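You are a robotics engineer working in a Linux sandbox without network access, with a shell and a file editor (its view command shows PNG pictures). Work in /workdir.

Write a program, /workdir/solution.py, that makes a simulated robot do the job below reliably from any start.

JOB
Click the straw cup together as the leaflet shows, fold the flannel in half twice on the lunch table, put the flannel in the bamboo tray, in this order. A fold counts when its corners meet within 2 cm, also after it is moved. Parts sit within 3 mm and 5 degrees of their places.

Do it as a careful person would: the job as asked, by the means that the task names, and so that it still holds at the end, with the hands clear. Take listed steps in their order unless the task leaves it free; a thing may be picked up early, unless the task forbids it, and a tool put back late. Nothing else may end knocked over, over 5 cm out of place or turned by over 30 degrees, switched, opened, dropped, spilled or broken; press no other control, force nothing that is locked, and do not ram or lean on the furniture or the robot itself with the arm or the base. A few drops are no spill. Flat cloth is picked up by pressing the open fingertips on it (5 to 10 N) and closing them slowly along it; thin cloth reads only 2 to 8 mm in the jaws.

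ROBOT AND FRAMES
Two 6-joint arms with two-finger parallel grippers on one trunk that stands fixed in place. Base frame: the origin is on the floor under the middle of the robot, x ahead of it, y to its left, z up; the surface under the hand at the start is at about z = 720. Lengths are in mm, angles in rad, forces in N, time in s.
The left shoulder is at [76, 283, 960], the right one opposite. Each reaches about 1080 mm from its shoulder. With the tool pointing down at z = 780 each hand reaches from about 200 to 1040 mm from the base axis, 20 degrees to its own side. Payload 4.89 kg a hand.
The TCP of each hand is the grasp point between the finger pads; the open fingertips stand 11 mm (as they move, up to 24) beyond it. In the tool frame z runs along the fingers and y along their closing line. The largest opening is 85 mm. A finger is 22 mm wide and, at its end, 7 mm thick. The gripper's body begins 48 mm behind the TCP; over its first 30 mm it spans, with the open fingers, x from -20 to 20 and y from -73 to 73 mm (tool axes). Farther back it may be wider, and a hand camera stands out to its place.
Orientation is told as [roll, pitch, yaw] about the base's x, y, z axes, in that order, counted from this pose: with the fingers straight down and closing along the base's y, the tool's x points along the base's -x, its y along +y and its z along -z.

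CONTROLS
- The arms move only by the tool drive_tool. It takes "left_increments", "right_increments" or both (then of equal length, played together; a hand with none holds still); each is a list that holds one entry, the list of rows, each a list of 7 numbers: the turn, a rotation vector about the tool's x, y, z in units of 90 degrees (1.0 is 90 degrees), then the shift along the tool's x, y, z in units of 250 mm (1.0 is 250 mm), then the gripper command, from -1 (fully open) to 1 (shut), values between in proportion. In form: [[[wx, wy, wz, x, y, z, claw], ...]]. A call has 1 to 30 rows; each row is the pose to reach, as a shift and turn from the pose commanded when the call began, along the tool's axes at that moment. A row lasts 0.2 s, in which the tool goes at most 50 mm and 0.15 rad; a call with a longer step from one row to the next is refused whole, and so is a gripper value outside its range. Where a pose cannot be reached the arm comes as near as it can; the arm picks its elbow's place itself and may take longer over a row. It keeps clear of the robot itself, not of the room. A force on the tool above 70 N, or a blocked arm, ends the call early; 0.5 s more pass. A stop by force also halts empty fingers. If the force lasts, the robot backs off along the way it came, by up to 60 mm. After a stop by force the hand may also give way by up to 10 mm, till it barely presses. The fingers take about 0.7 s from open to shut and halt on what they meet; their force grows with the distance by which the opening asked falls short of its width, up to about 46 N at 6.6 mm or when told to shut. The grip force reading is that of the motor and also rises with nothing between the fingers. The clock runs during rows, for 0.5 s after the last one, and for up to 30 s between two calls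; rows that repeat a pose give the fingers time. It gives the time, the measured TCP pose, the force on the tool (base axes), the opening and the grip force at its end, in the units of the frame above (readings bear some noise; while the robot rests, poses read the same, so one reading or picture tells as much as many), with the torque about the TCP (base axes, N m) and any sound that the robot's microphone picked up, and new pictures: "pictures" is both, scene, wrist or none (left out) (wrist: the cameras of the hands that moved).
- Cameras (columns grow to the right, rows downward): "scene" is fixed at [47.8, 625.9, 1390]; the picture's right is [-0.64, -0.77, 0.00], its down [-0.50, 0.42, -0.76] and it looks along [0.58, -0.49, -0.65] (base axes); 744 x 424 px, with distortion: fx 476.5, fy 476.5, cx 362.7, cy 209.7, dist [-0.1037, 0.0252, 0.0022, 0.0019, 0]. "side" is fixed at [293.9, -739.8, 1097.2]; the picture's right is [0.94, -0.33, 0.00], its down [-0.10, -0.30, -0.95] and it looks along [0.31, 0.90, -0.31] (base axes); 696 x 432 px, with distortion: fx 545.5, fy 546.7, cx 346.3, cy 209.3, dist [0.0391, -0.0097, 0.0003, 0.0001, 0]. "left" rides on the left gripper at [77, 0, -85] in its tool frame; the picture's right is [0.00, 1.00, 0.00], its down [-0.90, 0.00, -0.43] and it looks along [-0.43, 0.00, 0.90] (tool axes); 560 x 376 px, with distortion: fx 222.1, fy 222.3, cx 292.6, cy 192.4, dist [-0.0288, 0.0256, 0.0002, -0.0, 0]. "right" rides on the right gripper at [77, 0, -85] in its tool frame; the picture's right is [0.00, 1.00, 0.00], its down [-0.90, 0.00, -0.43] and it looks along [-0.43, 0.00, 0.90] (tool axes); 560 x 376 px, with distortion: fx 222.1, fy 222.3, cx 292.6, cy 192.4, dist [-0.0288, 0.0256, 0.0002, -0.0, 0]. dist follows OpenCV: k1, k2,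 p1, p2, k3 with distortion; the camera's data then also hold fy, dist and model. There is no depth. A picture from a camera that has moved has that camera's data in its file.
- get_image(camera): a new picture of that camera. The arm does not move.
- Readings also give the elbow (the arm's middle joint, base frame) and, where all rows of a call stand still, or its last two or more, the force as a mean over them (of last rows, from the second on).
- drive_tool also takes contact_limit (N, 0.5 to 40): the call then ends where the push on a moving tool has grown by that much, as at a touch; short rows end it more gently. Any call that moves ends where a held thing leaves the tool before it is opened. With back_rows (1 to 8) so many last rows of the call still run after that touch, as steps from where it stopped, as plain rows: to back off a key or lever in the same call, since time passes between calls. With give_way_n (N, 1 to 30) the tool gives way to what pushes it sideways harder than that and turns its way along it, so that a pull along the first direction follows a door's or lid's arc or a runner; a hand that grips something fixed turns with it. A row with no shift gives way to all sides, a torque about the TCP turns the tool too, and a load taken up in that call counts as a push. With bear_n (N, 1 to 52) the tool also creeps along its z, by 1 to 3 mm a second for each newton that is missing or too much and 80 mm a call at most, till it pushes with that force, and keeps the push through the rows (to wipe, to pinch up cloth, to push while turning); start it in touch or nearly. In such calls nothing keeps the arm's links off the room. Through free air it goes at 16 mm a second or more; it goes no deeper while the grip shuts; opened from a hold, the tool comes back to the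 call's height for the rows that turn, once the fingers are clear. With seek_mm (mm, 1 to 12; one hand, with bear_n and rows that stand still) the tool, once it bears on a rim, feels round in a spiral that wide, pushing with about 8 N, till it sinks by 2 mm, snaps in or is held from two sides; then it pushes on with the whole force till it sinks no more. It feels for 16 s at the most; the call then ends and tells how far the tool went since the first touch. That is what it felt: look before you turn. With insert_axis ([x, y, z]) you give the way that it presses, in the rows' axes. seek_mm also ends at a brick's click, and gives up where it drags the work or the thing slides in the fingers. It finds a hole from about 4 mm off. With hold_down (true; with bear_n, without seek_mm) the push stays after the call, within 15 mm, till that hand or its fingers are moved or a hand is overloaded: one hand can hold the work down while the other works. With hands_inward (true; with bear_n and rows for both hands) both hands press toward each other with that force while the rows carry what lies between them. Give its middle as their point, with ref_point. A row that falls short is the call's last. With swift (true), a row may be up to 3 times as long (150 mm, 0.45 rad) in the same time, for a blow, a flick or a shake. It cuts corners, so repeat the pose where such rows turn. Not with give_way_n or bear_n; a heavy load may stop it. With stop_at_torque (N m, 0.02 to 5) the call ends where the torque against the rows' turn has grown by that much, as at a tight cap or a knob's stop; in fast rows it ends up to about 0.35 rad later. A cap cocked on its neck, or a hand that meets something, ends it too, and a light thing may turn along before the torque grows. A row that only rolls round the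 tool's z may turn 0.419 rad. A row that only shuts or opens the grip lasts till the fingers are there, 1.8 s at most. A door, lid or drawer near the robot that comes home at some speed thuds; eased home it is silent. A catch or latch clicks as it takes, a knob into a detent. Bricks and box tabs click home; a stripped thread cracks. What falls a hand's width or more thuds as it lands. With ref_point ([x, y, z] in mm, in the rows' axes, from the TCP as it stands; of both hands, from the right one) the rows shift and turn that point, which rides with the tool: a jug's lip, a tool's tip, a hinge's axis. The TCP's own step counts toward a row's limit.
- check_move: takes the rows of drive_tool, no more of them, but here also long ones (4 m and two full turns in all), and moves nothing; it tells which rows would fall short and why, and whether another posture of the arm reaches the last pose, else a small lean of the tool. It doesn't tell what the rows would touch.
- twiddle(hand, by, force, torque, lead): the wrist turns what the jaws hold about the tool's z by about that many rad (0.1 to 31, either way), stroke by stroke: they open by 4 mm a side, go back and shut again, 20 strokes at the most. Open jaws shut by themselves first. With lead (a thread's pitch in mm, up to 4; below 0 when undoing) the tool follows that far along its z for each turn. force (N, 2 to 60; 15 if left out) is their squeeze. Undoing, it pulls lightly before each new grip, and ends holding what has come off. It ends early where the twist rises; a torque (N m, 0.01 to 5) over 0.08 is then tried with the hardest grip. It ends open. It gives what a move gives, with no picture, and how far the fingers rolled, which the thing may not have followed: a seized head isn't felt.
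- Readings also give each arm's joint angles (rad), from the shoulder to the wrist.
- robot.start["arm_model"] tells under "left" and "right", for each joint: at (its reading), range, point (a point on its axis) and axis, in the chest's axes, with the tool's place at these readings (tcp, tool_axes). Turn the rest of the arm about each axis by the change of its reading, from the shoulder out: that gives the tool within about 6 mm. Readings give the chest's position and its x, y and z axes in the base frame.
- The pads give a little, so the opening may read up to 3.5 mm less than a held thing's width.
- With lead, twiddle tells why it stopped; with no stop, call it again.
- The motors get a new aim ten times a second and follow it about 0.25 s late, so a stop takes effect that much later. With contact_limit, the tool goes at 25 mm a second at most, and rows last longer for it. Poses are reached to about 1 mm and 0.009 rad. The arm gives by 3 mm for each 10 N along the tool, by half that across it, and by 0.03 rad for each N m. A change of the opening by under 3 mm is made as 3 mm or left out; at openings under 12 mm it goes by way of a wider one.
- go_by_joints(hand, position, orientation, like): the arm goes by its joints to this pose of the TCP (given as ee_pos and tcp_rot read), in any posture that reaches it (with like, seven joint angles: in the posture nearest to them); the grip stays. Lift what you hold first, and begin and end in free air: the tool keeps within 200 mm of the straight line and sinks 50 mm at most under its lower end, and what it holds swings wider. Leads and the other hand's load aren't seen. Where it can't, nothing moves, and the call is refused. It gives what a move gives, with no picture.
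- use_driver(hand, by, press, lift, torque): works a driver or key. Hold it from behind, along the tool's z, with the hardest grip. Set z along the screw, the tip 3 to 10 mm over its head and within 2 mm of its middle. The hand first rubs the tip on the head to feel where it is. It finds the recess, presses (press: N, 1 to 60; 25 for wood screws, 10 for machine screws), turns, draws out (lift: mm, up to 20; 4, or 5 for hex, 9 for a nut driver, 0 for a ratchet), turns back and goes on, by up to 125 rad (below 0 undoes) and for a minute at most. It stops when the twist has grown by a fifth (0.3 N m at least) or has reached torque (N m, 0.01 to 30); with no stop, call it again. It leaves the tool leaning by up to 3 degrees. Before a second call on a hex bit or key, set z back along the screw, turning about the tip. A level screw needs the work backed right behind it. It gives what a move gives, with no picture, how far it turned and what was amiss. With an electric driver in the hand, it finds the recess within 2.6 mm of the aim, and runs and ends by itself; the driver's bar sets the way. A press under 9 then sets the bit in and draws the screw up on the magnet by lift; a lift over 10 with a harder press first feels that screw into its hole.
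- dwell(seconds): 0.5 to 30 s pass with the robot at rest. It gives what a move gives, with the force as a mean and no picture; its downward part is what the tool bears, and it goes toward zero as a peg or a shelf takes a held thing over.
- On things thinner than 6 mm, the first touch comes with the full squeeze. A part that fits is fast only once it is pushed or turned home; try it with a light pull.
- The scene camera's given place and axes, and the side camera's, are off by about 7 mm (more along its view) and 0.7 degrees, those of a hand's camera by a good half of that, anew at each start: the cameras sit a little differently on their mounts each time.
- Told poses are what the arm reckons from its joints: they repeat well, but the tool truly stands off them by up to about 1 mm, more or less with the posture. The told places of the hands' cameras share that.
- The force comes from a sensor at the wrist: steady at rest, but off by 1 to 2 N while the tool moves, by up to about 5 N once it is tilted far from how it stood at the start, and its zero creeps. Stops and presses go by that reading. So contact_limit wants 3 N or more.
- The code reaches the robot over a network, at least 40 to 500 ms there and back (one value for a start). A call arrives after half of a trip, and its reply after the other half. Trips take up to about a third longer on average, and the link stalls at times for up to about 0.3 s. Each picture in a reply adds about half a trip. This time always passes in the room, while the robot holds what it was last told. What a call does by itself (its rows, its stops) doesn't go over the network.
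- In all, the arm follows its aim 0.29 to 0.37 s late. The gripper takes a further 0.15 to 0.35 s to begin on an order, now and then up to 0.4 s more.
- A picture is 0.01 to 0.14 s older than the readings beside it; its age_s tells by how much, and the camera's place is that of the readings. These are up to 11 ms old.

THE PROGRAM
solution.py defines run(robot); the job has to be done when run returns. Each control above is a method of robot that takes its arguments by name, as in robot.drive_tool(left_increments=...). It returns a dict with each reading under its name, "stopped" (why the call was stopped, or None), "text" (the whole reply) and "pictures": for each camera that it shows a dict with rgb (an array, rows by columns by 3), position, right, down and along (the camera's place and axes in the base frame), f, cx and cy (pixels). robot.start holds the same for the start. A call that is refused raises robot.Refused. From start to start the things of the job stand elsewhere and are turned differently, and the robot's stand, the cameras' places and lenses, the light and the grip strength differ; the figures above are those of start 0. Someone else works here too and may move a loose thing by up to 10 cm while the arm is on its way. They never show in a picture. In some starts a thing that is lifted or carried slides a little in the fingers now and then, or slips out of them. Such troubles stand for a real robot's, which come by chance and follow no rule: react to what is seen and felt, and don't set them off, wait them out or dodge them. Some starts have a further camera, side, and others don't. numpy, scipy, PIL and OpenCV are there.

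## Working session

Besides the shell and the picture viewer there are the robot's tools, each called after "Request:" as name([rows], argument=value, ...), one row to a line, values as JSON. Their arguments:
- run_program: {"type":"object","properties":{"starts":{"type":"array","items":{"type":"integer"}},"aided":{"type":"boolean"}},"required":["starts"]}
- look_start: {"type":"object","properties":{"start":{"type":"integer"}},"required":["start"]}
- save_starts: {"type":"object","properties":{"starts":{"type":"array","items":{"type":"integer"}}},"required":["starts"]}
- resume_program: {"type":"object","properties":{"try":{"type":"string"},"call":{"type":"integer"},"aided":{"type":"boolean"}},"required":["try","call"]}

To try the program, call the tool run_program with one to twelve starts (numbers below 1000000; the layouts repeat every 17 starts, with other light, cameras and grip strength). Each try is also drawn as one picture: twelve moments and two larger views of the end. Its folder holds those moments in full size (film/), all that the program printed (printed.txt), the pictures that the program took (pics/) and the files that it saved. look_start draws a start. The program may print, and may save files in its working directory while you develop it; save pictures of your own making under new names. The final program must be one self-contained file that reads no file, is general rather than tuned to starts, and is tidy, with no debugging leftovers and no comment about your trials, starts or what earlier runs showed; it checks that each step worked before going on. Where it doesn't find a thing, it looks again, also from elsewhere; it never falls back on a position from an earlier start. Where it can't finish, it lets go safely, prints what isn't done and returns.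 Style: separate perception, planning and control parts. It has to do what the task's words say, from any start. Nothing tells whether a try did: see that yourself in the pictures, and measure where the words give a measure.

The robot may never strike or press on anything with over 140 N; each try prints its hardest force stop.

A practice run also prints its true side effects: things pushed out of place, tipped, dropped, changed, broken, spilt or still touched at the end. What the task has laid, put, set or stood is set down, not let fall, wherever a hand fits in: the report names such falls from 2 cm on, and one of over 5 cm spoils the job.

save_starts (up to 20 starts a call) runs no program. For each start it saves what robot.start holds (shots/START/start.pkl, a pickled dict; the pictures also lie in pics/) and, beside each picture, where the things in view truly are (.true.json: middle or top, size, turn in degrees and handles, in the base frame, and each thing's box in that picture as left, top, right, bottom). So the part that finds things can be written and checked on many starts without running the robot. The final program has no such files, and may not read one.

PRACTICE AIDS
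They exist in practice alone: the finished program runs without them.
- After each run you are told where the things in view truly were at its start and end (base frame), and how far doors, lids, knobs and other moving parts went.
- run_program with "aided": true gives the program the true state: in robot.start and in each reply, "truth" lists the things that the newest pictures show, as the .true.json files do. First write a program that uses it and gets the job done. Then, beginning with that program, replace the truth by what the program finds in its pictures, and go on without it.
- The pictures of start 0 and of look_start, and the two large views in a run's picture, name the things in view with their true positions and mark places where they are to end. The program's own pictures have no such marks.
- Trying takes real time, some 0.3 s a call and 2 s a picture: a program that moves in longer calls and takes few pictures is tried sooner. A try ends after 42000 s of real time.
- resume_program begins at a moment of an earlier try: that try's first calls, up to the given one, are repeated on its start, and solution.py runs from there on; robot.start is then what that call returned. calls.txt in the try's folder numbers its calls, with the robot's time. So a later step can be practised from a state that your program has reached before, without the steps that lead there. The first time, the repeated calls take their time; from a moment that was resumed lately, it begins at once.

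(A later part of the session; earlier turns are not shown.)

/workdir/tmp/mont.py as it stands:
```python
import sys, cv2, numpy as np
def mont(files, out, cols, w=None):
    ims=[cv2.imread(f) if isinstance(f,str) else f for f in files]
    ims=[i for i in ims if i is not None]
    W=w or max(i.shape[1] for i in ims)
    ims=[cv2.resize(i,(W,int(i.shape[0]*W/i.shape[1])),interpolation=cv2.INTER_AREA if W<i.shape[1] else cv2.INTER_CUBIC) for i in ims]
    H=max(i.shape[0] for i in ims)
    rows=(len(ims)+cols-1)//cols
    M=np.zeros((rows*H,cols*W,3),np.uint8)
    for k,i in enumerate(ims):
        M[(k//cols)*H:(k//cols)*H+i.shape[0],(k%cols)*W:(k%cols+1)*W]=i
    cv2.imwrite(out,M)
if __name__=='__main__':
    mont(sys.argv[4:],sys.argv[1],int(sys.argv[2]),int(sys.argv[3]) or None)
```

```bash
cd /workdir; cat src/b_view.py src/d_table.py src/g_control.py
```

```text
# ---------------------------------------------------------------------------
# Perception: pictures
# ---------------------------------------------------------------------------

class Camera:
    """What has been learnt about a hand camera."""

    def __init__(self):
        self.mount = np.zeros(6)    # shift (mm) and turn (rad) from the told place, in its own axes
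        self.gains = None           # colour balance that gives the table a set tone


class View:
    """A hand camera's picture without lens distortion, with the hand's pose at that time."""

    def __init__(self, shot, camera, table_height, tcp, tool_axes, gap):
        self.camera, self.tcp, self.tool_axes, self.gap = camera, tcp, tool_axes, gap
        self.told_eye = np.array(shot['position'], float) - table_height * Z
        u, _, vt = np.linalg.svd(np.column_stack([shot['right'], shot['down'], shot['along']]))
        self.told_axes = u @ vt
        self.focal = np.array([shot['f'], shot.get('fy', shot['f'])], float)
        self.centre = np.array([shot['cx'], shot['cy']], float)
        raw = np.asarray(shot['rgb'])[..., :3].astype(np.float32)
        self.size = np.array(raw.shape[1::-1])
        matrix = np.array([[self.focal[0], 0, self.centre[0]], [0, self.focal[1], self.centre[1]], [0, 0, 1]])
        maps = cv2.initUndistortRectifyMap(matrix, np.array(shot.get('dist', np.zeros(5)), float), None,
                                           matrix, tuple(int(n) for n in self.size), cv2.CV_32FC1)
        raw = cv2.remap(raw, *maps, cv2.INTER_CUBIC, borderMode=cv2.BORDER_REPLICATE).clip(0, 255)
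        inside = np.all([(m >= 1) & (m <= n - 2) for m, n in zip(maps, self.size)], 0)
        self.clear = inside & ~self._hand_mask()
        if camera.gains is None:
            camera.gains = table_balance(raw[self.clear])
        self.burnt = raw.max(2) > 250
        self.rgb = raw * camera.gains
        self.rgb /= np.percentile(self.rgb[self.clear].max(1), 75)
        hsv = cv2.cvtColor(cv2.GaussianBlur(self.rgb, (0, 0), .6), cv2.COLOR_RGB2HSV)
        self.hue, self.saturation, self.value = cv2.split(hsv)
        self._masks = {}

    def pose(self, mount=None):
        mount = self.camera.mount if mount is None else mount
        return (self.told_eye + self.told_axes @ mount[:3],
                self.told_axes @ Rotation.from_rotvec(mount[3:]).as_matrix())

    @property
    def eye(self):
        return self.pose()[0]

    def project(self, points, mount=None):
        eye, axes = self.pose(mount)
        local = (np.asarray(points, float) - eye) @ axes
        return local[..., :2] / np.maximum(local[..., 2:], 1) * self.focal + self.centre

    def on_level(self, pixels, z):
        """Where the rays of these pixels meet the level z."""
        eye, axes = self.pose()
        flat = (np.asarray(pixels, float) - self.centre) / self.focal
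        rays = np.concatenate([flat, np.ones_like(flat[..., :1])], -1) @ axes.T
        return eye + rays * (z - eye[2]) / np.minimum(rays[..., 2:], -1e-3)

    def sample(self, image, pixels):
        return map_coordinates(image.astype(np.float32, copy=False), [pixels[..., 1], pixels[..., 0]], order=1)

    def _hand_mask(self):
        mask = np.zeros(self.size[::-1], np.uint8)
        for corners in box_corners(hand_boxes(self.gap)[2:]):
            pixels = self.project(self.tcp + corners @ self.tool_axes.T)
            cv2.fillConvexPoly(mask, cv2.convexHull(pixels.clip(-3000, 3000).astype(np.int32)), 1)
        return cv2.dilate(mask, np.ones((9, 9), np.uint8)) > 0

    def behind_hand(self, points, margin=1.5):
        """Which points the fingers hide."""
        start = (points - self.tcp) @ self.tool_axes
        way = (self.eye - self.tcp) @ self.tool_axes - start
        way = np.where(np.abs(way) < 1e-6, 1e-6, way)
        boxes = hand_boxes(self.gap)[2:, :, None]
        a, b = (boxes[:, 0] - margin - start) / way, (boxes[:, 1] + margin - start) / way
        enter, leave = np.minimum(a, b).max(2), np.maximum(a, b).min(2)
        return ((enter < leave) & (leave > 0) & (enter < 1)).any(0)

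    def mask(self, kind):
        """The pixels in a part's colour."""
        if kind.name not in self._masks:
            found = np.any([((self.hue - low) % 360 <= high - low) & (self.saturation >= pale) & (self.saturation <= full)
                            for low, high, pale, full in kind.colours], 0)
            self._masks[kind.name] = (found & (self.value > .1)).astype(np.float32)
        return self._masks[kind.name]


def table_balance(pixels):
    """Channel gains from a picture that mostly shows the light wooden table."""
    brightness = pixels.sum(1)
    light = pixels[brightness > np.percentile(brightness, 45)]
    unburnt = light[light.max(1) < 250]
    tone = np.median(unburnt if len(unburnt) > 2000 else light, 0)
    return (np.array([1, .87, .64]) / tone).astype(np.float32)


# ---------------------------------------------------------------------------
# Perception: table, board, tray and flannel
# ---------------------------------------------------------------------------

Rectangle = namedtuple('Rectangle', 'centre heading corners')
Tip = namedtuple('Tip', 'place inward fault')


def seen_from_above(view, image, centre, size, step, angle=0):
    """The image laid out on the level of centre (rows along angle), where it is valid, and the places."""
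    rows, columns = (np.arange(-s / 2, s / 2 + step / 2, step) for s in size)
    places = centre + rows[:, None, None] * towards(angle) + columns[None, :, None] * towards(angle + 90)
    pixels = view.project(places).astype(np.float32)
    laid_out = cv2.remap(image.astype(np.float32), pixels, None, cv2.INTER_LINEAR)
    valid = cv2.remap(view.clear.astype(np.float32), pixels, None, cv2.INTER_LINEAR) > .99
    return laid_out, valid, places


def find_table_edge(view):
    """x of the table's near edge, where the dark floor meets the light top; or None."""
    light, valid, places = seen_from_above(view, view.value, at((400, view.eye[1]), 0), (500, 700), 1)
    rows = np.flatnonzero(valid.mean(1) > .5)
    if len(rows) < 120:
        return None
    profile = np.array([np.percentile(light[r][valid[r]], 65) for r in rows])
    rise = np.convolve(profile, np.r_[np.ones(50), np.full(6, 9), np.full(6, -9), -np.ones(50)] / 104, 'valid')
    return float(places[rows[np.argmax(rise) + 56], 0, 0]) if rise.max() > .15 else None


def find_rectangle(views, sides, near, spread):
    """The rectangle with these sides whose edges show best within spread of a place; or None."""
    step, best, best_score = 2.5, None, .42
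    half = np.round(np.array(sides) / 2 / step).astype(int)
    size = [2 * spread + 1.2 * max(sides)] * 2
    for angle in np.arange(0, 90 if sides[0] == sides[1] else 180, 2.5):
        strength, seen = np.zeros(2, object), 0
        for view in views:
            tone, valid, places = seen_from_above(view, np.log(view.rgb.mean(2) + .05), near, size, step, angle)
            valid = cv2.erode(valid.astype(np.float32), np.ones((5, 5)))
            slopes = [np.abs(cv2.Sobel(tone, cv2.CV_32F, k, 1 - k)) / 8 for k in (0, 1)]
            for k in (0, 1):
                strength[k] = strength[k] + np.clip((slopes[k] - slopes[1 - k]) / .05, 0, 1) * valid
            seen = seen + valid
        scores = []
        for k in (0, 1):
            box = (int(1.7 * half[1 - k]) | 1, 3)[::1 - 2 * k]
            line = cv2.blur(strength[k], box) / np.maximum(cv2.blur(seen, box), .35)
            scores += [np.roll(line, s * half[k], k) for s in (1, -1)]
        score = np.sqrt(np.clip(scores, 0, 1)).mean(0) ** 2 * (np.linalg.norm(places - near, axis=-1) < spread)
        if score.max() > best_score:
            centre = places.reshape(-1, 3)[np.argmax(score)]
            corners = [centre + a * sides[0] / 2 * towards(angle) + b * sides[1] / 2 * towards(angle + 90)
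                       for a, b in ((1, 1), (-1, 1), (-1, -1), (1, -1))]
            best, best_score = Rectangle(centre, float(angle), np.array(corners)), score.max()
    return best


class Patch:
    """The flannel's outline as seen from above."""

    def __init__(self, border, whole):
        self.border, self.whole = border, whole
        flat = border[:, :2].astype(np.float32)
        moments = cv2.moments(flat)
        self.area = moments['m00']
        self.centre = np.array([moments['m10'] / self.area, moments['m01'] / self.area, 0])
        self.heading = wrap(cv2.minAreaRect(flat)[2], 90)

    def corners(self):
        """Near left, near right, far right and far left corner, from lines through its four sides."""
        tips = [self.border[np.argmax(self.border @ towards(self.heading + a))] for a in (135, -135, -45, 45)]
        lines = []
        for a, b in zip(tips, np.roll(tips, -1, 0)):
            length, way = distance(a, b), unit(b - a)
            along, off = (self.border - a) @ way, (self.border - a) @ np.cross(Z, way)
            on_side = (along > .08 * length) & (along < .92 * length) & (np.abs(off) < 35)
            if on_side.sum() < 10:
                return np.array(tips)
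            dx, dy, x, y = cv2.fitLine(self.border[on_side, :2].astype(np.float32), cv2.DIST_L1, 0, .01, .01).ravel()
            lines.append((dy, -dx, dx * y - dy * x))
        crossings = np.cross(np.roll(lines, 1, 0), lines)
        return crossings / (crossings[:, 2:] + 1e-12) * [1, 1, 0]

    def sides(self):
        """Lengths of the near, right, far and left side."""
        corners = self.corners()
        return np.linalg.norm(np.roll(corners, -1, 0) - corners, axis=1)

    def raggedness(self):
        """How far the outline strays from its four straight sides."""
        corners = self.corners()
        polygon = corners[:, :2].astype(np.float32)
        strays = [abs(cv2.pointPolygonTest(polygon, (float(x), float(y)), True)) for x, y, _ in self.border[::4]]
        return max(max(strays), max(np.linalg.norm(self.border - c, axis=1).min() for c in corners))

    def tips(self, arm_length=40):
        """Pointed places of the outline; a true corner has little fault: straight arms, nearly square."""
        count = len(self.border)
        k = int(arm_length * count / np.linalg.norm(np.diff(self.border, axis=0), axis=1).sum())
        before, after = (unit(np.roll(self.border, shift, 0) - self.border) for shift in (k, -k))
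        inward = unit(before + after)
        opening = np.degrees(np.arccos((before * after).sum(1).clip(-1, 1)))
        polygon, found = self.border[:, :2].astype(np.float32), []
        for i in np.argsort(opening)[:(opening < 135).sum()]:
            probe = self.border[i] + 8 * inward[i]
            if (cv2.pointPolygonTest(polygon, (float(probe[0]), float(probe[1])), False) > 0
                    and all(distance(self.border[i], t.place) > 45 for t in found)):
                bend = sum(np.std((self.border[(i + sign * np.arange(k)) % count] - self.border[i])
                                  @ np.cross(Z, way[i])) for sign, way in ((-1, before), (1, after)))
                found.append(Tip(self.border[i], inward[i], 8 * bend + max(0, abs(opening[i] - 82) - 15)))
        return found

    def hem_length(self, a, b):
        """The shorter way round the outline's hull between two places."""
        hull = cv2.convexHull(self.border[:, :2].astype(np.float32))[:, 0]
        walked = np.r_[0, np.cumsum(np.linalg.norm(np.roll(hull, -1, 0) - hull, axis=1))]
        start, end = (walked[np.argmin(np.linalg.norm(hull - p[:2], axis=1))] for p in (a, b))
        return abs(wrap(end - start, walked[-1]))

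    def corner_pairs(self, side):
        """Pairs of tips, those first that may be the two ends of one hem and lie toward a side."""
        def doubt(pair):
            surplus = self.hem_length(pair[0].place, pair[1].place) - CLOTH_SIDE
            return max(2 * surplus, -.25 * surplus) + sum(t.fault - .1 * t.place @ side for t in pair)

        return sorted((pair for pair in combinations(self.tips(), 2)
                       if distance(pair[0].place, pair[1].place) > 90), key=doubt)


def find_flannel(view, table_edge, level=3.0):
    """The largest patch in the flannel's colour on the table; or None."""
    smooth = cv2.GaussianBlur(view.rgb, (0, 0), .7)
    yellow = (1 - smooth[..., 2] / np.maximum(smooth[..., 1], .02)) * ((view.hue > 15) & (view.hue < 68))
    laid_out, valid, places = seen_from_above(view, yellow * (view.value > .25),
                                              at((table_edge + 225, view.eye[1]), level), (490, 1100), 1)
    core = cv2.erode(((laid_out > .44) & valid).astype(np.uint8), np.ones((15, 15))) > 0
    if core.sum() < 2500:
        return None
    threshold = (np.median(laid_out[core]) + np.median(laid_out[valid & (laid_out < .4) & (laid_out > .05)])) / 2
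    mask = cv2.morphologyEx(((laid_out > threshold) & valid).astype(np.uint8), cv2.MORPH_OPEN,
                            cv2.getStructuringElement(cv2.MORPH_ELLIPSE, (7, 7)))
    borders = cv2.findContours(mask, cv2.RETR_EXTERNAL, cv2.CHAIN_APPROX_NONE)[0]
    columns, rows = max(borders, key=cv2.contourArea)[:, 0].T
    at_limit = cv2.erode(valid.astype(np.uint8), np.ones((7, 7)))[rows, columns] == 0
    return Patch(places[rows, columns] * [1, 1, 0], whole=at_limit.sum() < 10)


# ---------------------------------------------------------------------------
# Control
# ---------------------------------------------------------------------------

class Arm:
    """One arm: its readings, the pose last commanded, and its simple moves."""

    def __init__(self, rig, side):
        self.rig, self.side, self.camera = rig, side, Camera()
        self.base = at(rig.robot.start['arm_model'][side]['point'][0], 0)
        self.aim = Way(self.tcp, self.tool_axes, WIDE_OPEN)

    def reading(self, name):
        return np.array(self.rig.readings[f'{self.side}_{name}'], float)

    @property
    def tcp(self):
        return self.reading('ee_pos') - self.rig.table_height * Z

    @property
    def tool_axes(self):
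        return Rotation.from_euler('xyz', self.reading('tcp_rot')).as_matrix() @ pointing_down(0)

    @property
    def gap(self):
        return float(self.reading('finger_gap'))

    @property
    def force(self):
        return self.reading('contact_force')

    @property
    def laden(self):
        return self.gap > 1.5 and self.reading('grip_force') > 4

    @property
    def yaw(self):
        return attitude(self.aim.axes, heading(self.aim.place - self.base))[1]

    def take_pose_as_aim(self):
        self.aim = Way(self.tcp, self.tool_axes, self.aim.opening)

    def row(self, way):
        turning = Rotation.from_matrix(self.aim.axes.T @ way.axes).as_rotvec() / (np.pi / 2)
        shift = (way.place - self.aim.place) @ self.aim.axes / 250
        return [float(v) for v in (*turning, *shift, np.clip(1 - 2 * way.opening / WIDE_OPEN, -1, 1))]

    def between(self, start, end, count):
        """Poses from one to another, turning the way that the wrist's last joint allows."""
        (lean, yaw), (last_lean, last_yaw) = (attitude(w.axes, heading(w.place - self.base)) for w in (start, end))
        return [Way(start.place + t * (end.place - start.place),
                    Rotation.from_rotvec(lean + t * (last_lean - lean)).as_matrix()
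                    @ pointing_down(yaw + t * (last_yaw - yaw)), end.opening)
                for t in np.arange(1, count + 1) / count]

    def rows_needed(self, start, end, step):
        axes = [start.axes] + [way.axes for way in self.between(start, end, 6)]
        turning = 6 * max(Rotation.from_matrix(a.T @ b).magnitude() for a, b in zip(axes, axes[1:]))
        return max(1, int(np.ceil(max(np.linalg.norm(end.place - start.place) / step, turning / .135))))

    def can_reach(self, *ways):
        rows, start = [], self.aim
        for way in ways:
            way = way._replace(opening=self.aim.opening)
            rows += [self.row(w) for w in self.between(start, way, 4)]
            start = way
        return 'short' not in self.rig.robot.check_move(**{f'{self.side}_increments': [rows]})['text']

    def go(self, *ways, **options):
        return self.rig.drive({self: ways}, **options)

    def look(self, *ways, **options):
        """Move, come to rest and take a picture."""
        self.go(*(ways or [Way()]), hold=2, pictures='wrist', **options)
        return View(self.rig.pictures[self.side], self.camera, self.rig.table_height,
                    self.tcp, self.tool_axes, self.gap)

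    def risen(self, level):
        return within_reach(self.aim._replace(place=at(self.aim.place, max(level, self.aim.place[2]))), self.base)

    def over_to(self, way, level=TRAVEL_LEVEL):
        """The ways that rise to a level, cross, and come down to a pose, or as near to it as the arm reaches."""
        level = max(level, min(self.aim.place[2], way.place[2]))
        above = way._replace(place=at(way.place, max(level, way.place[2])))
        return [self.risen(level), within_reach(above, self.base), within_reach(way, self.base)]

    def shift(self, by, **options):
        return self.go(Way(self.aim.place + by), **options)

    def touch(self, place, force, step=4):
        """Move toward a place; tells whether something was met on the way."""
        return self.go(Way(place), step=step, contact_limit=force)

    def centre(self, point, target):
        """Bring a point of the tool frame exactly above a target."""
        for _ in range(3):
            error = (target - self.tcp - self.tool_axes @ point) * [1, 1, 0]
            if np.linalg.norm(error) < .25:
                break
            self.shift(error, hold=1)

    def press(self, force, resting, until):
        """Push down, by steps, till the force has grown this much or a condition holds; then ease off."""
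        start = self.tcp[2]
        for share in (.5, .8, 1, 1, 1):
            missing = share * force - (self.force[2] - resting)
            if until() or start - self.tcp[2] > 9 or (share == 1 and missing < 2):
                break
            self.shift(-GIVE * abs(self.aim.axes[2, 2]).clip(.5) * max(missing, 2) * Z, step=3, hold=1)
        for _ in range(3):
            if self.force[2] - resting > 4:
                self.shift(GIVE * (self.force[2] - resting) * Z)

    def tap_for_hole(self, rim):
        """Set a long part down at ever more places around, where dragging its tip would only swing it.

        rim is the hand's level when the tip meets the rim.
        """
        middle = self.aim.place
        around = [radius * towards(angle) for radius, count in ((1.8, 6), (3.6, 12)) for angle in np.arange(count) * 360 / count]
        for offset in [0 * X] + around:
            self.go(Way(at(self.aim.place, rim + 4)), Way(at(middle + offset, rim + 4)), hold=1)
            if not self.touch(at(middle + offset, rim - 10), 3.5, step=1.5):
                return

    def feel_for_hole(self):
        self.go(Way(), hold=2, bear_n=12, seek_mm=4, insert_axis=[float(v) for v in -Z @ self.aim.axes])
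        self.shift(Z * GIVE * max(self.force[2], 0))
        self.take_pose_as_aim()

    def let_go(self):
        """Set down whatever the fingers hold, open them and rise."""
        if self.aim.opening == WIDE_OPEN and self.tcp[2] > TRAVEL_LEVEL:
            return
        self.take_pose_as_aim()
        if self.laden:
            self.go(Way(at(self.aim.place, 28)), step=4, contact_limit=5, lenient=True)
        self.go(Way(opening=min(self.gap + 24, WIDE_OPEN)), hold=2, lenient=True)
        self.go(self.risen(TRAVEL_LEVEL), step=25, lenient=True)


class Rig:
    """The robot: plays ways as rows, for one arm or both together."""

    def __init__(self, robot):
        self.robot, self.readings, self.pictures = robot, robot.start, {}
        self.table_height, self.clicks = TABLE_HEIGHT, 0
        self.left, self.right = Arm(self, 'left'), Arm(self, 'right')

    def set_table_level(self, z):
        self.table_height += z
        for arm in (self.left, self.right):
            arm.aim = arm.aim._replace(place=arm.aim.place - z * Z)

    def drive(self, paths, step=45, hold=0, pictures=None, lenient=False, **options):
        """Tells whether the move was stopped; a stop that the options do not ask for is a Trouble."""
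        poses = {arm: [arm.aim] for arm in paths}
        for ways in zip(*paths.values()):
            ends = {arm: Way(*(old if new is None else new for old, new in zip(poses[arm][-1], way)))
                    for arm, way in zip(paths, ways)}
            count = max(arm.rows_needed(poses[arm][-1], ends[arm], step) for arm in paths)
            for arm in paths:
                poses[arm] += arm.between(poses[arm][-1], ends[arm], count)
        poses = {arm: rows[1:] + rows[-1:] * hold for arm, rows in poses.items()}
        while any(poses.values()):
            count = min(self._rows_for_a_call(arm, rows) for arm, rows in poses.items())
            wanted = {'pictures': pictures} if pictures and all(len(rows) == count for rows in poses.values()) else {}
            stopped = self._play({arm: rows[:count] for arm, rows in poses.items()}, lenient, **options, **wanted)
            loosened = re.search(r'row (\d+).*left the tool', str(stopped))
            if loosened:        # whether the hold is lost is told by the opening, after the move
                return self.drive({arm: rows[max(int(loosened[1]) - 1, 0):] for arm, rows in poses.items()},
                                  step, 0, pictures, lenient, **options)
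            if stopped and not (options or lenient):
                raise Trouble(f'a move was stopped: {stopped}')
            if stopped:
                return True
            poses = {arm: rows[count:] for arm, rows in poses.items()}
        return False

    @staticmethod
    def _rows_for_a_call(arm, rows):
        turned = [Rotation.from_matrix(arm.aim.axes.T @ way.axes).magnitude() for way in rows[:30]]
        return next((i for i, angle in enumerate(turned) if angle > 2.9), len(turned))

    def _play(self, poses, lenient, **options):
        rows = {f'{arm.side}_increments': [[arm.row(way) for way in ways]] for arm, ways in poses.items()}
        try:
            reply = self.robot.drive_tool(**rows, **options)
        except self.robot.Refused as refusal:
            raise Trouble(f'a move was refused: {refusal}') from refusal
        self.readings, self.pictures = reply, reply.get('pictures', {})
        self.clicks += any(sound in str(reply.get('heard', '')) for sound in ('snap', 'click'))
        for arm, ways in poses.items():
            arm.aim = ways[-1]
        short = [arm for arm in poses if f'{arm.side} hand out of reach' in reply['text']]
        for arm in poses:
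            adrift = np.linalg.norm(arm.force) < 2.5 and np.linalg.norm(arm.tcp - arm.aim.place) > 2
            if reply['stopped'] or short or adrift:
                arm.take_pose_as_aim()
        if short and not lenient:
            raise Trouble(f'the {short[0].side} hand does not reach')
        return reply['stopped'] or bool(short)


def persist(rig, step, tries, recover=None):
    """Run a step till it ends without a Trouble; after each one the hands let go, and recover prepares the next try."""
    for attempt in range(tries):
        try:
            if attempt and recover:
                recover()
            return step()
        except Trouble:
            for arm in (rig.left, rig.right):
                arm.let_go()
            if attempt == tries - 1:
                raise
```

```bash
cd /workdir; ls runs/029_start165/pics/*.png | tail -12; python3 tmp/mont.py tmp/m.png 2 700 runs/029_start165/pics/084_right.png $(ls runs/029_start165/pics/*_right.png | tail -3); ls runs/029_start165/film
```

```text
runs/029_start165/pics/082_right.png
runs/029_start165/pics/084_left.png
runs/029_start165/pics/084_right.png
runs/029_start165/pics/085_left.png
runs/029_start165/pics/085_right.png
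runs/029_start165/pics/089_right.png
runs/029_start165/pics/107_left.png
runs/029_start165/pics/108_left.png
runs/029_start165/pics/110_left.png
runs/029_start165/pics/113_right.png
runs/029_start165/pics/118_left.png
runs/029_start165/pics/150_left.png
00_0s.png
01_19s.png
02_47s.png
03_66s.png
04_85s.png
05_114s.png
06_138s.png
07_179s.png
08_223s.png
09_269s.png
10_347s.png
11_403s.png
```

View /workdir/tmp/m.png

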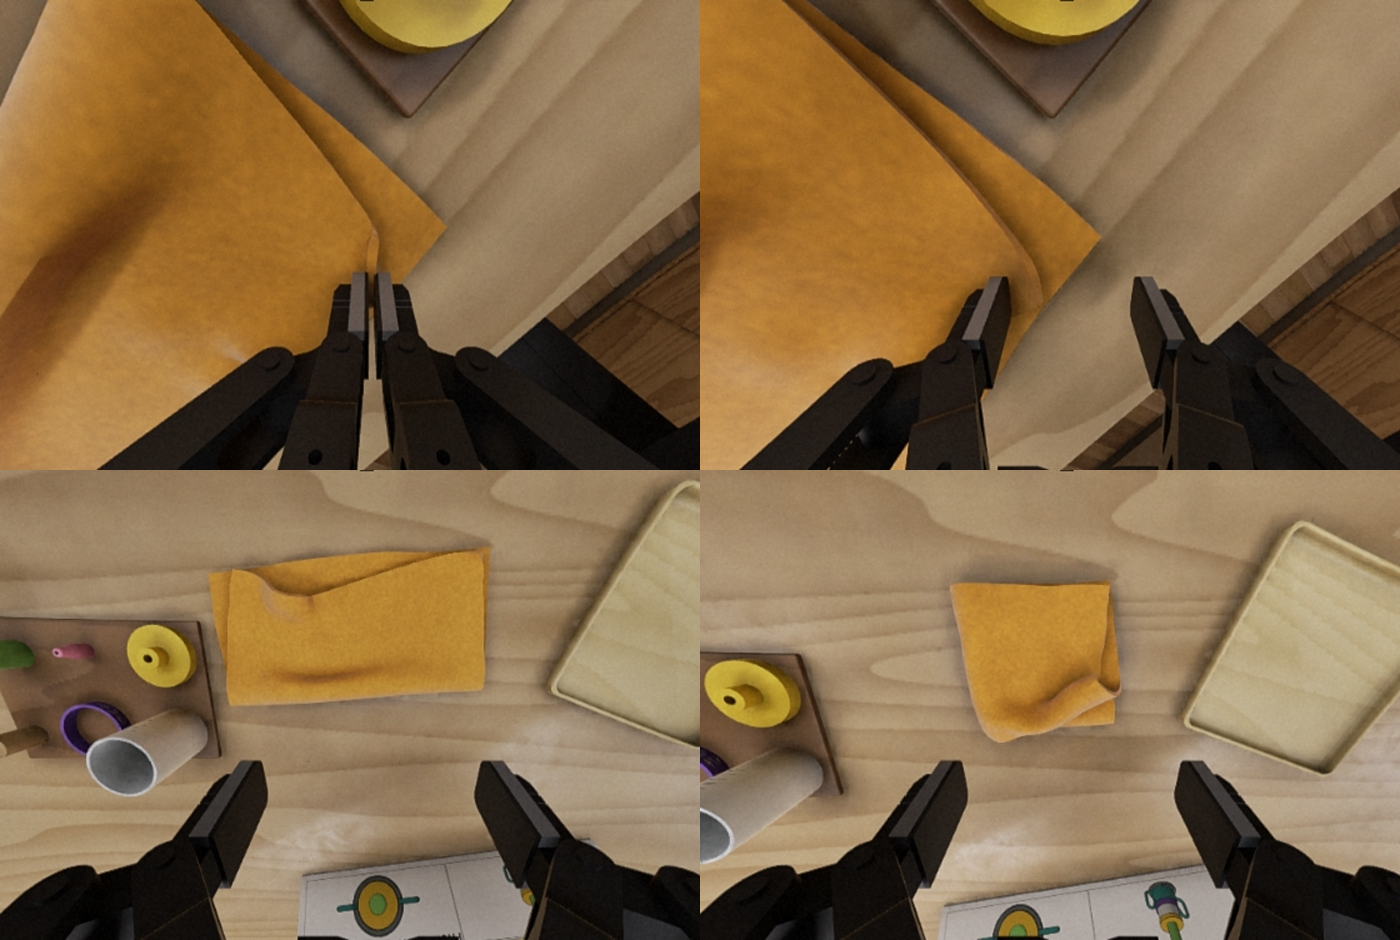

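```bash
cd /workdir; cat src/e_plan.py; cat tmp/build.py; cat tmp/fs2.py
```

```text
# ---------------------------------------------------------------------------
# Planning: where things are, and how the hand gets at them
# ---------------------------------------------------------------------------

Way = namedtuple('Way', 'place axes opening', defaults=(None, None, None))


class Scene:
    """What is known of the table."""

    def __init__(self):
        self.edge = None        # x of the table's near edge
        self.board = None
        self.stand = None       # foot of the straw's stand
        self.handles = 0.0      # heading of the holder's handles
        self.bodies = {}        # by kind, wherever they were last seen
        self.in_cup = []        # kinds that have been fitted

    def may_hold_a_part(self, place):
        left_end = self.board.corners[:, 1].max() + 230 if self.board else 300
        return self.edge < place[0] < self.edge + 445 and -850 < place[1] < left_end

    def inset(self, points):
        """How far these points lie inside the board's outline."""
        local = (np.atleast_2d(points) - self.board.centre) @ turn(Z, self.board.heading)
        return (np.array(BOARD_SIDES) / 2 - np.abs(local[:, :2])).min(1)

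    def level(self, points):
        """Height of the table or the board under these points."""
        return BOARD_THICKNESS * (self.inset(points) > -3)

    def sure_level(self, body):
        """Height of what a part stands on, or None near the board's edge."""
        inset = self.inset(body.middle)[0]
        return BOARD_THICKNESS if inset > 18 else 0.0 if inset < -18 - body.kind.radius else None

    def move_board(self, board):
        if self.stand is not None:
            spin = turn(Z, wrap(board.heading - self.board.heading, 180))
            self.stand = at(board.centre + spin @ (self.stand - self.board.centre), 0)
        self.board = board

    def place_cup(self, place):
        for kind in [HOLDER] + self.in_cup:
            self.bodies[kind] = Body(kind, at(place, kind.seat), Z)

    def board_edge(self):
        corners = self.board.corners
        return np.vstack([np.linspace(a, b, 70) for a, b in zip(corners, np.roll(corners, -1, 0))])

    def obstacles(self, *without):
        points = [body.surface() for kind, body in self.bodies.items() if kind not in without]
        if HOLDER in self.bodies and HOLDER not in without:
            points += [handle_points(self.bodies[HOLDER], self.handles + a) for a in (-7, 0, 7)]
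        if self.stand is not None:
            points.append([self.stand + 10 * towards(a) + STAND_TOP * Z for a in range(0, 360, 30)])
        return np.vstack(points)

    @property
    def cup(self):
        return self.bodies[HOLDER].foot

    @property
    def cup_face(self):
        """The part by which the cup is best known from above."""
        return next((kind for kind in (LID, LINER) if kind in self.in_cup), HOLDER)

    @property
    def cup_top(self):
        return max([HANDLE_TOP] + [kind.seat + kind.height for kind in self.in_cup])

    @property
    def free_spot(self):
        """A place beside the board that is free once the holder has left it."""
        return np.array([self.edge + 210, self.board.corners[:, 1].max() + 100, 0])

    @property
    def cloth_line(self):
        """y of the middle of the free strip between the board and the tray."""
        return self.board.corners[:, 1].max() + 185


def attitude(axes, azimuth):
    """Tool axes as a lean (rotation vector) and a yaw within half a turn of the azimuth."""
    lean = unit(np.cross(-Z, axes[:, 2])) * np.radians(angle_between(-Z, axes[:, 2]))
    upright = Rotation.from_rotvec(-lean).as_matrix() @ axes
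    return lean, azimuth + wrap(heading(-upright[:, 0]) - azimuth)


def nearest_yaw(closing_line, wanted):
    """The yaw nearest to the wanted one at which the fingers close along a line."""
    return wanted + wrap(heading(closing_line) - 90 - wanted, 180)


def overreach(way, base):
    """How much too far from the arm's base a pose lies."""
    wrist = way.place - WRIST_LENGTH * way.axes[:, 2] - at(base, SHOULDER_LEVEL)
    return max(0.0, np.hypot(*wrist[:2]) - np.sqrt(max(WRIST_REACH ** 2 - wrist[2] ** 2, 0)))


def within_reach(way, base):
    return way._replace(place=way.place + overreach(way, base) * unit(base - at(way.place, 0)))


def camera_above(place, height, yaw):
    return Way(at(place, height) - pointing_down(yaw) @ CAMERA_PLACE, pointing_down(yaw), WIDE_OPEN)


def camera_on(place, height, base):
    """The pose that shows a place clear of the fingers, from as nearly above as the arm reaches."""
    eye = at(base + unit(at(place, 0) - base) * min(distance(place, base), 750), height)
    ray = at(place, 0) - eye
    axes = turn(np.cross(-Z, ray), angle_between(-Z, ray)) @ leaned(pointing_down(0), X, 8)
    return Way(eye - axes @ CAMERA_PLACE, axes, WIDE_OPEN)


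def clearance(scene, obstacles, place, axes, gap):
    """Room around the hand; room above the table or the board counts fourfold."""
    boxes = hand_boxes(gap)
    local = (obstacles - place) @ axes
    local = local[((local > boxes[:, 0].min(0) - 15) & (local < boxes[:, 1].max(0) + 15)).all(1)]
    outside = np.maximum(boxes[:, None, 0] - local, local - boxes[:, None, 1])
    around = np.linalg.norm(outside.clip(0), axis=2) + outside.max(2).clip(max=0)
    corners = place + box_corners(boxes).reshape(-1, 3) @ axes.T
    return min(around.min(initial=15), 4 * (corners[:, 2] - scene.level(corners)).min())


def passing_height(obstacles, start, end, below, radius=55):
    """Lowest level for the TCP between two places, for a hand or load that reaches so far below it."""
    way = at(end, 0) - at(start, 0)
    offsets = (obstacles - start) * [1, 1, 0]
    off = np.linalg.norm(offsets - np.outer((offsets @ way / max(way @ way, 1)).clip(0, 1), way), axis=1)
    needed = obstacles[:, 2] + np.select([off < radius + 10, off < 125], [below + 12, -35], -1e3)
    return max(needed.max(), below + 22)


def grasps_from_the_top(body):
    kind = body.kind
    swing = turn(np.cross(Z, body.axis), body.tilt)
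    place = body.point(kind.grip_at + finger_reach(kind.grip_width) + (2 if kind is BAND and body.tilt > 5 else 0))
    return [Way(place, swing @ pointing_down(yaw), kind.opening) for yaw in range(-180, 180, 5)]


def by_the_handle(place, yaw):
    """The pose for the handle that points along the yaw, with the holder's foot at a place under the camera."""
    lift = HOLDER.grip_at + finger_reach(HOLDER.grip_width)
    return Way(place + HANDLE_MIDDLE * towards(yaw) + lift * Z, pointing_down(yaw))


def grasps_from_the_side(scene, body):
    """Across a lying part, with the wrist leaned toward its top end."""
    kind = body.kind
    spot, top_end = body.point(kind.grip_at + 10), heading(body.axis)
    grasps = []
    for lean, flip, skew, play in product((22, 32), (180, 0), (0, -10, 10), (18, 11)):
        axes = leaned(pointing_down(top_end + flip + skew), towards(top_end + skew), lean)
        lowest = scene.level(spot)[0] + 2 + 11 * np.sin(np.radians(lean))
        depth = min(10, spot[2] - lowest) / np.cos(np.radians(lean))
        grasps.append(Way(spot + axes[:, 2] * (depth - finger_reach(kind.grip_width)), axes, kind.grip_width + play))
    return grasps


def grasps_across(scene, body):
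    """Straight down on a lying part, only to move it."""
    kind = body.kind
    width = 8 if kind is STRAW else kind.grip_width
    spots = [body.point(share * kind.height) for share in ((.2, .35, .5, .65) if kind is STRAW else (.5,))]
    return [Way(at(spot, max(scene.level(spot)[0] + 2, spot[2] - 10) + finger_reach(width)),
                pointing_down(heading(body.axis) + flip), width + play)
            for spot, flip, play in product(spots, (180, 0), (18, 11))]


def plan_grasp(scene, body, base, wanted_yaw):
    """The grasp with most room for the hand, on the way in too, that lies nearest to the wanted yaw."""
    kind, azimuth = body.kind, heading(body.foot - base)
    obstacles = scene.obstacles(kind)
    if body.surface()[:, 2].min() < BOARD_THICKNESS / 2:
        obstacles = np.vstack([obstacles, scene.board_edge()])
    obstacles = obstacles[np.linalg.norm(obstacles - body.middle, axis=1) < 280]

    def room(grasp):
        return min(clearance(scene, obstacles, grasp.place - grasp.axes[:, 2] * back, grasp.axes, gap)
                   for back, gap in [(0, min(kind.grip_width, grasp.opening - 11))]
                   + [(back, grasp.opening) for back in (0, 25, 50, 100)])

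    def merit(grasp):
        askew = abs(grasp.axes[:, 1] @ body.axis)
        return (min(room(grasp), 5 if body.lying else 12) - 15 * askew - .3 * overreach(grasp, base)
                - .004 * abs(attitude(grasp.axes, azimuth)[1] - wanted_yaw))

    def best(grasps):
        return max((g for g in grasps if abs(attitude(g.axes, azimuth)[1] - azimuth) < 160), key=merit)

    if kind is HOLDER:
        return best(by_the_handle(body.foot, scene.handles + flip)._replace(opening=kind.opening) for flip in (0, 180))
    if not body.lying:
        return best(grasps_from_the_top(body))
    direct, across = best(grasps_from_the_side(scene, body)), best(grasps_across(scene, body))
    return across if room(direct) < min(1, room(across) - 2) else direct


def fitting_attitudes(scene, held, base):
    """Tool axes that hold the part upright over the cup, the best first."""
    cup, kind = scene.cup, held.kind
    azimuth, obstacles = heading(cup - base), scene.obstacles(kind)
    axis = pointing_down(0) @ held.axis
    upright = turn(np.cross(axis, Z), angle_between(axis, Z)) @ pointing_down(0)

    def merit(axes):
        place = at(cup, kind.seat) - axes @ held.foot
        room = min(clearance(scene, obstacles, place, axes, gap) for gap in (kind.grip_width, kind.opening))
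        wrist_inward = -axes[:, 2] @ towards(azimuth + 180)
        return min(room, 12) - 6 * abs(wrist_inward) - .02 * abs(attitude(axes, azimuth)[1] - azimuth)

    options = [turn(Z, yaw) @ upright for yaw in range(0, 360, 15)]
    return sorted((a for a in options if abs(attitude(a, azimuth)[1] - azimuth) < 150), key=merit, reverse=True)


def assembly_spot(scene):
    """A free place near the table's edge, to the right of the board, where the cup is out of the way."""
    obstacles = scene.obstacles(HOLDER)
    right_end = scene.board.corners[:, 1].min()
    spots = [np.array([scene.edge + ahead, right_end - aside, 0]) for ahead in (100, 85) for aside in (60, 90, 120, 30)]
    return max(spots, key=lambda spot: min(np.linalg.norm((obstacles - spot)[:, :2], axis=1).min(), 105))


import glob,sys
src=''.join(open(f).read() for f in sorted(glob.glob('/workdir/src/[a-y]_*.py')))
for extra in sys.argv[1:]: src+=open(f'/workdir/tmp/{extra}.py').read()
open('/workdir/solution.py','w').write(src); compile(src,'solution.py','exec'); print(len(src.split('\n')),'lines')
import sys,glob,re,numpy as np
for d in sorted(glob.glob(f'/workdir/runs/{sys.argv[1]}_start*')):
    L=open(d+'/log.txt').read().split('\n'); out=[]; stage=None; prev=''; var=''
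    for l in L:
        if l.startswith('VAR'): var=re.sub(r"[{}' ]|FIRST_FOLD_|CORNER_","",l[4:])
        m=re.match(r'>> (spread|fold_once|fold_again|put_in_tray)',l)
        if m: stage=m[1]; out.append('\n   '+stage[:6]+':'); first=True
        if not stage: continue
        if l.startswith('<< feel'): out.append('f'+'/'.join(f'{float(x):.0f}' for x in re.findall(r'-?\d+\.\d+',l)))
        if l.startswith('<< pinch'): out.append('g'+re.search(r' g([\d.]+)/',prev)[1])
        if l.startswith('!! ') and not l.startswith('!! pinch'): out.append('!!'+l.split(':')[-1][-22:])
        if re.match(r'   [\d.]+ [lr] n',l): prev=l
        if l.startswith('<< observe'): obs=l
        if l.startswith('   CLOTH seen'):
            C=np.array(eval(re.search(r'\[\[.*?\]\]',l)[0])); top=re.search(r'top ([\d.]+)',l)[1]; op=re.search(r'open ([\d.]+)',l)[1]
            sides=re.search(r'sides (\[.*?\]) rag (\d+)',obs); s=str([int(x) for x in eval(sides[1])]).replace(' ','')+'r'+sides[2]
            if stage=='spread':
                c0=C.mean(0); idx=[int(np.argmax((C-c0)@d)) for d in ([1,1,0],[1,-1,0],[-1,-1,0],[-1,1,0])]
                if int(sys.argv[1])<23: idx=idx[::-1]
            else: C=C[idx]
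            if stage=='spread': out.append(f'({op} t{top[:-2]}'+(f' {s}' if float(op)>.8 else '')+')')
            elif stage=='fold_once': out.append(f'g{C[3,0]-C[0,0]:.0f},{C[2,0]-C[1,0]:.0f} s{C[0,1]-C[3,1]:.0f},{C[1,1]-C[2,1]:.0f} t{top[:-2]} {s}')
            elif stage=='put_in_tray' and first and int(sys.argv[1])<24: first=False
            else:
                c=np.array(eval(re.search(r' c (\[.*?\])',l)[1])); n=C[:,:2].mean(0)-c; a=np.arctan2(n[1],n[0])-np.radians(135)
                D=(C[[0,1,2],:2]-C[3,:2])@np.array([[np.cos(a),-np.sin(a)],[np.sin(a),np.cos(a)]])*[-1,1]
                out.append(f"MAX {l.split('max ')[1]} {str(D.round().astype(int).tolist()).replace(' ','')} z{str(C[[3,0,1,2],2].astype(int).tolist()).replace(' ','')} t{top[:-2]} {s}")
    print(d.split('/')[-1],var,' '.join(out))
```

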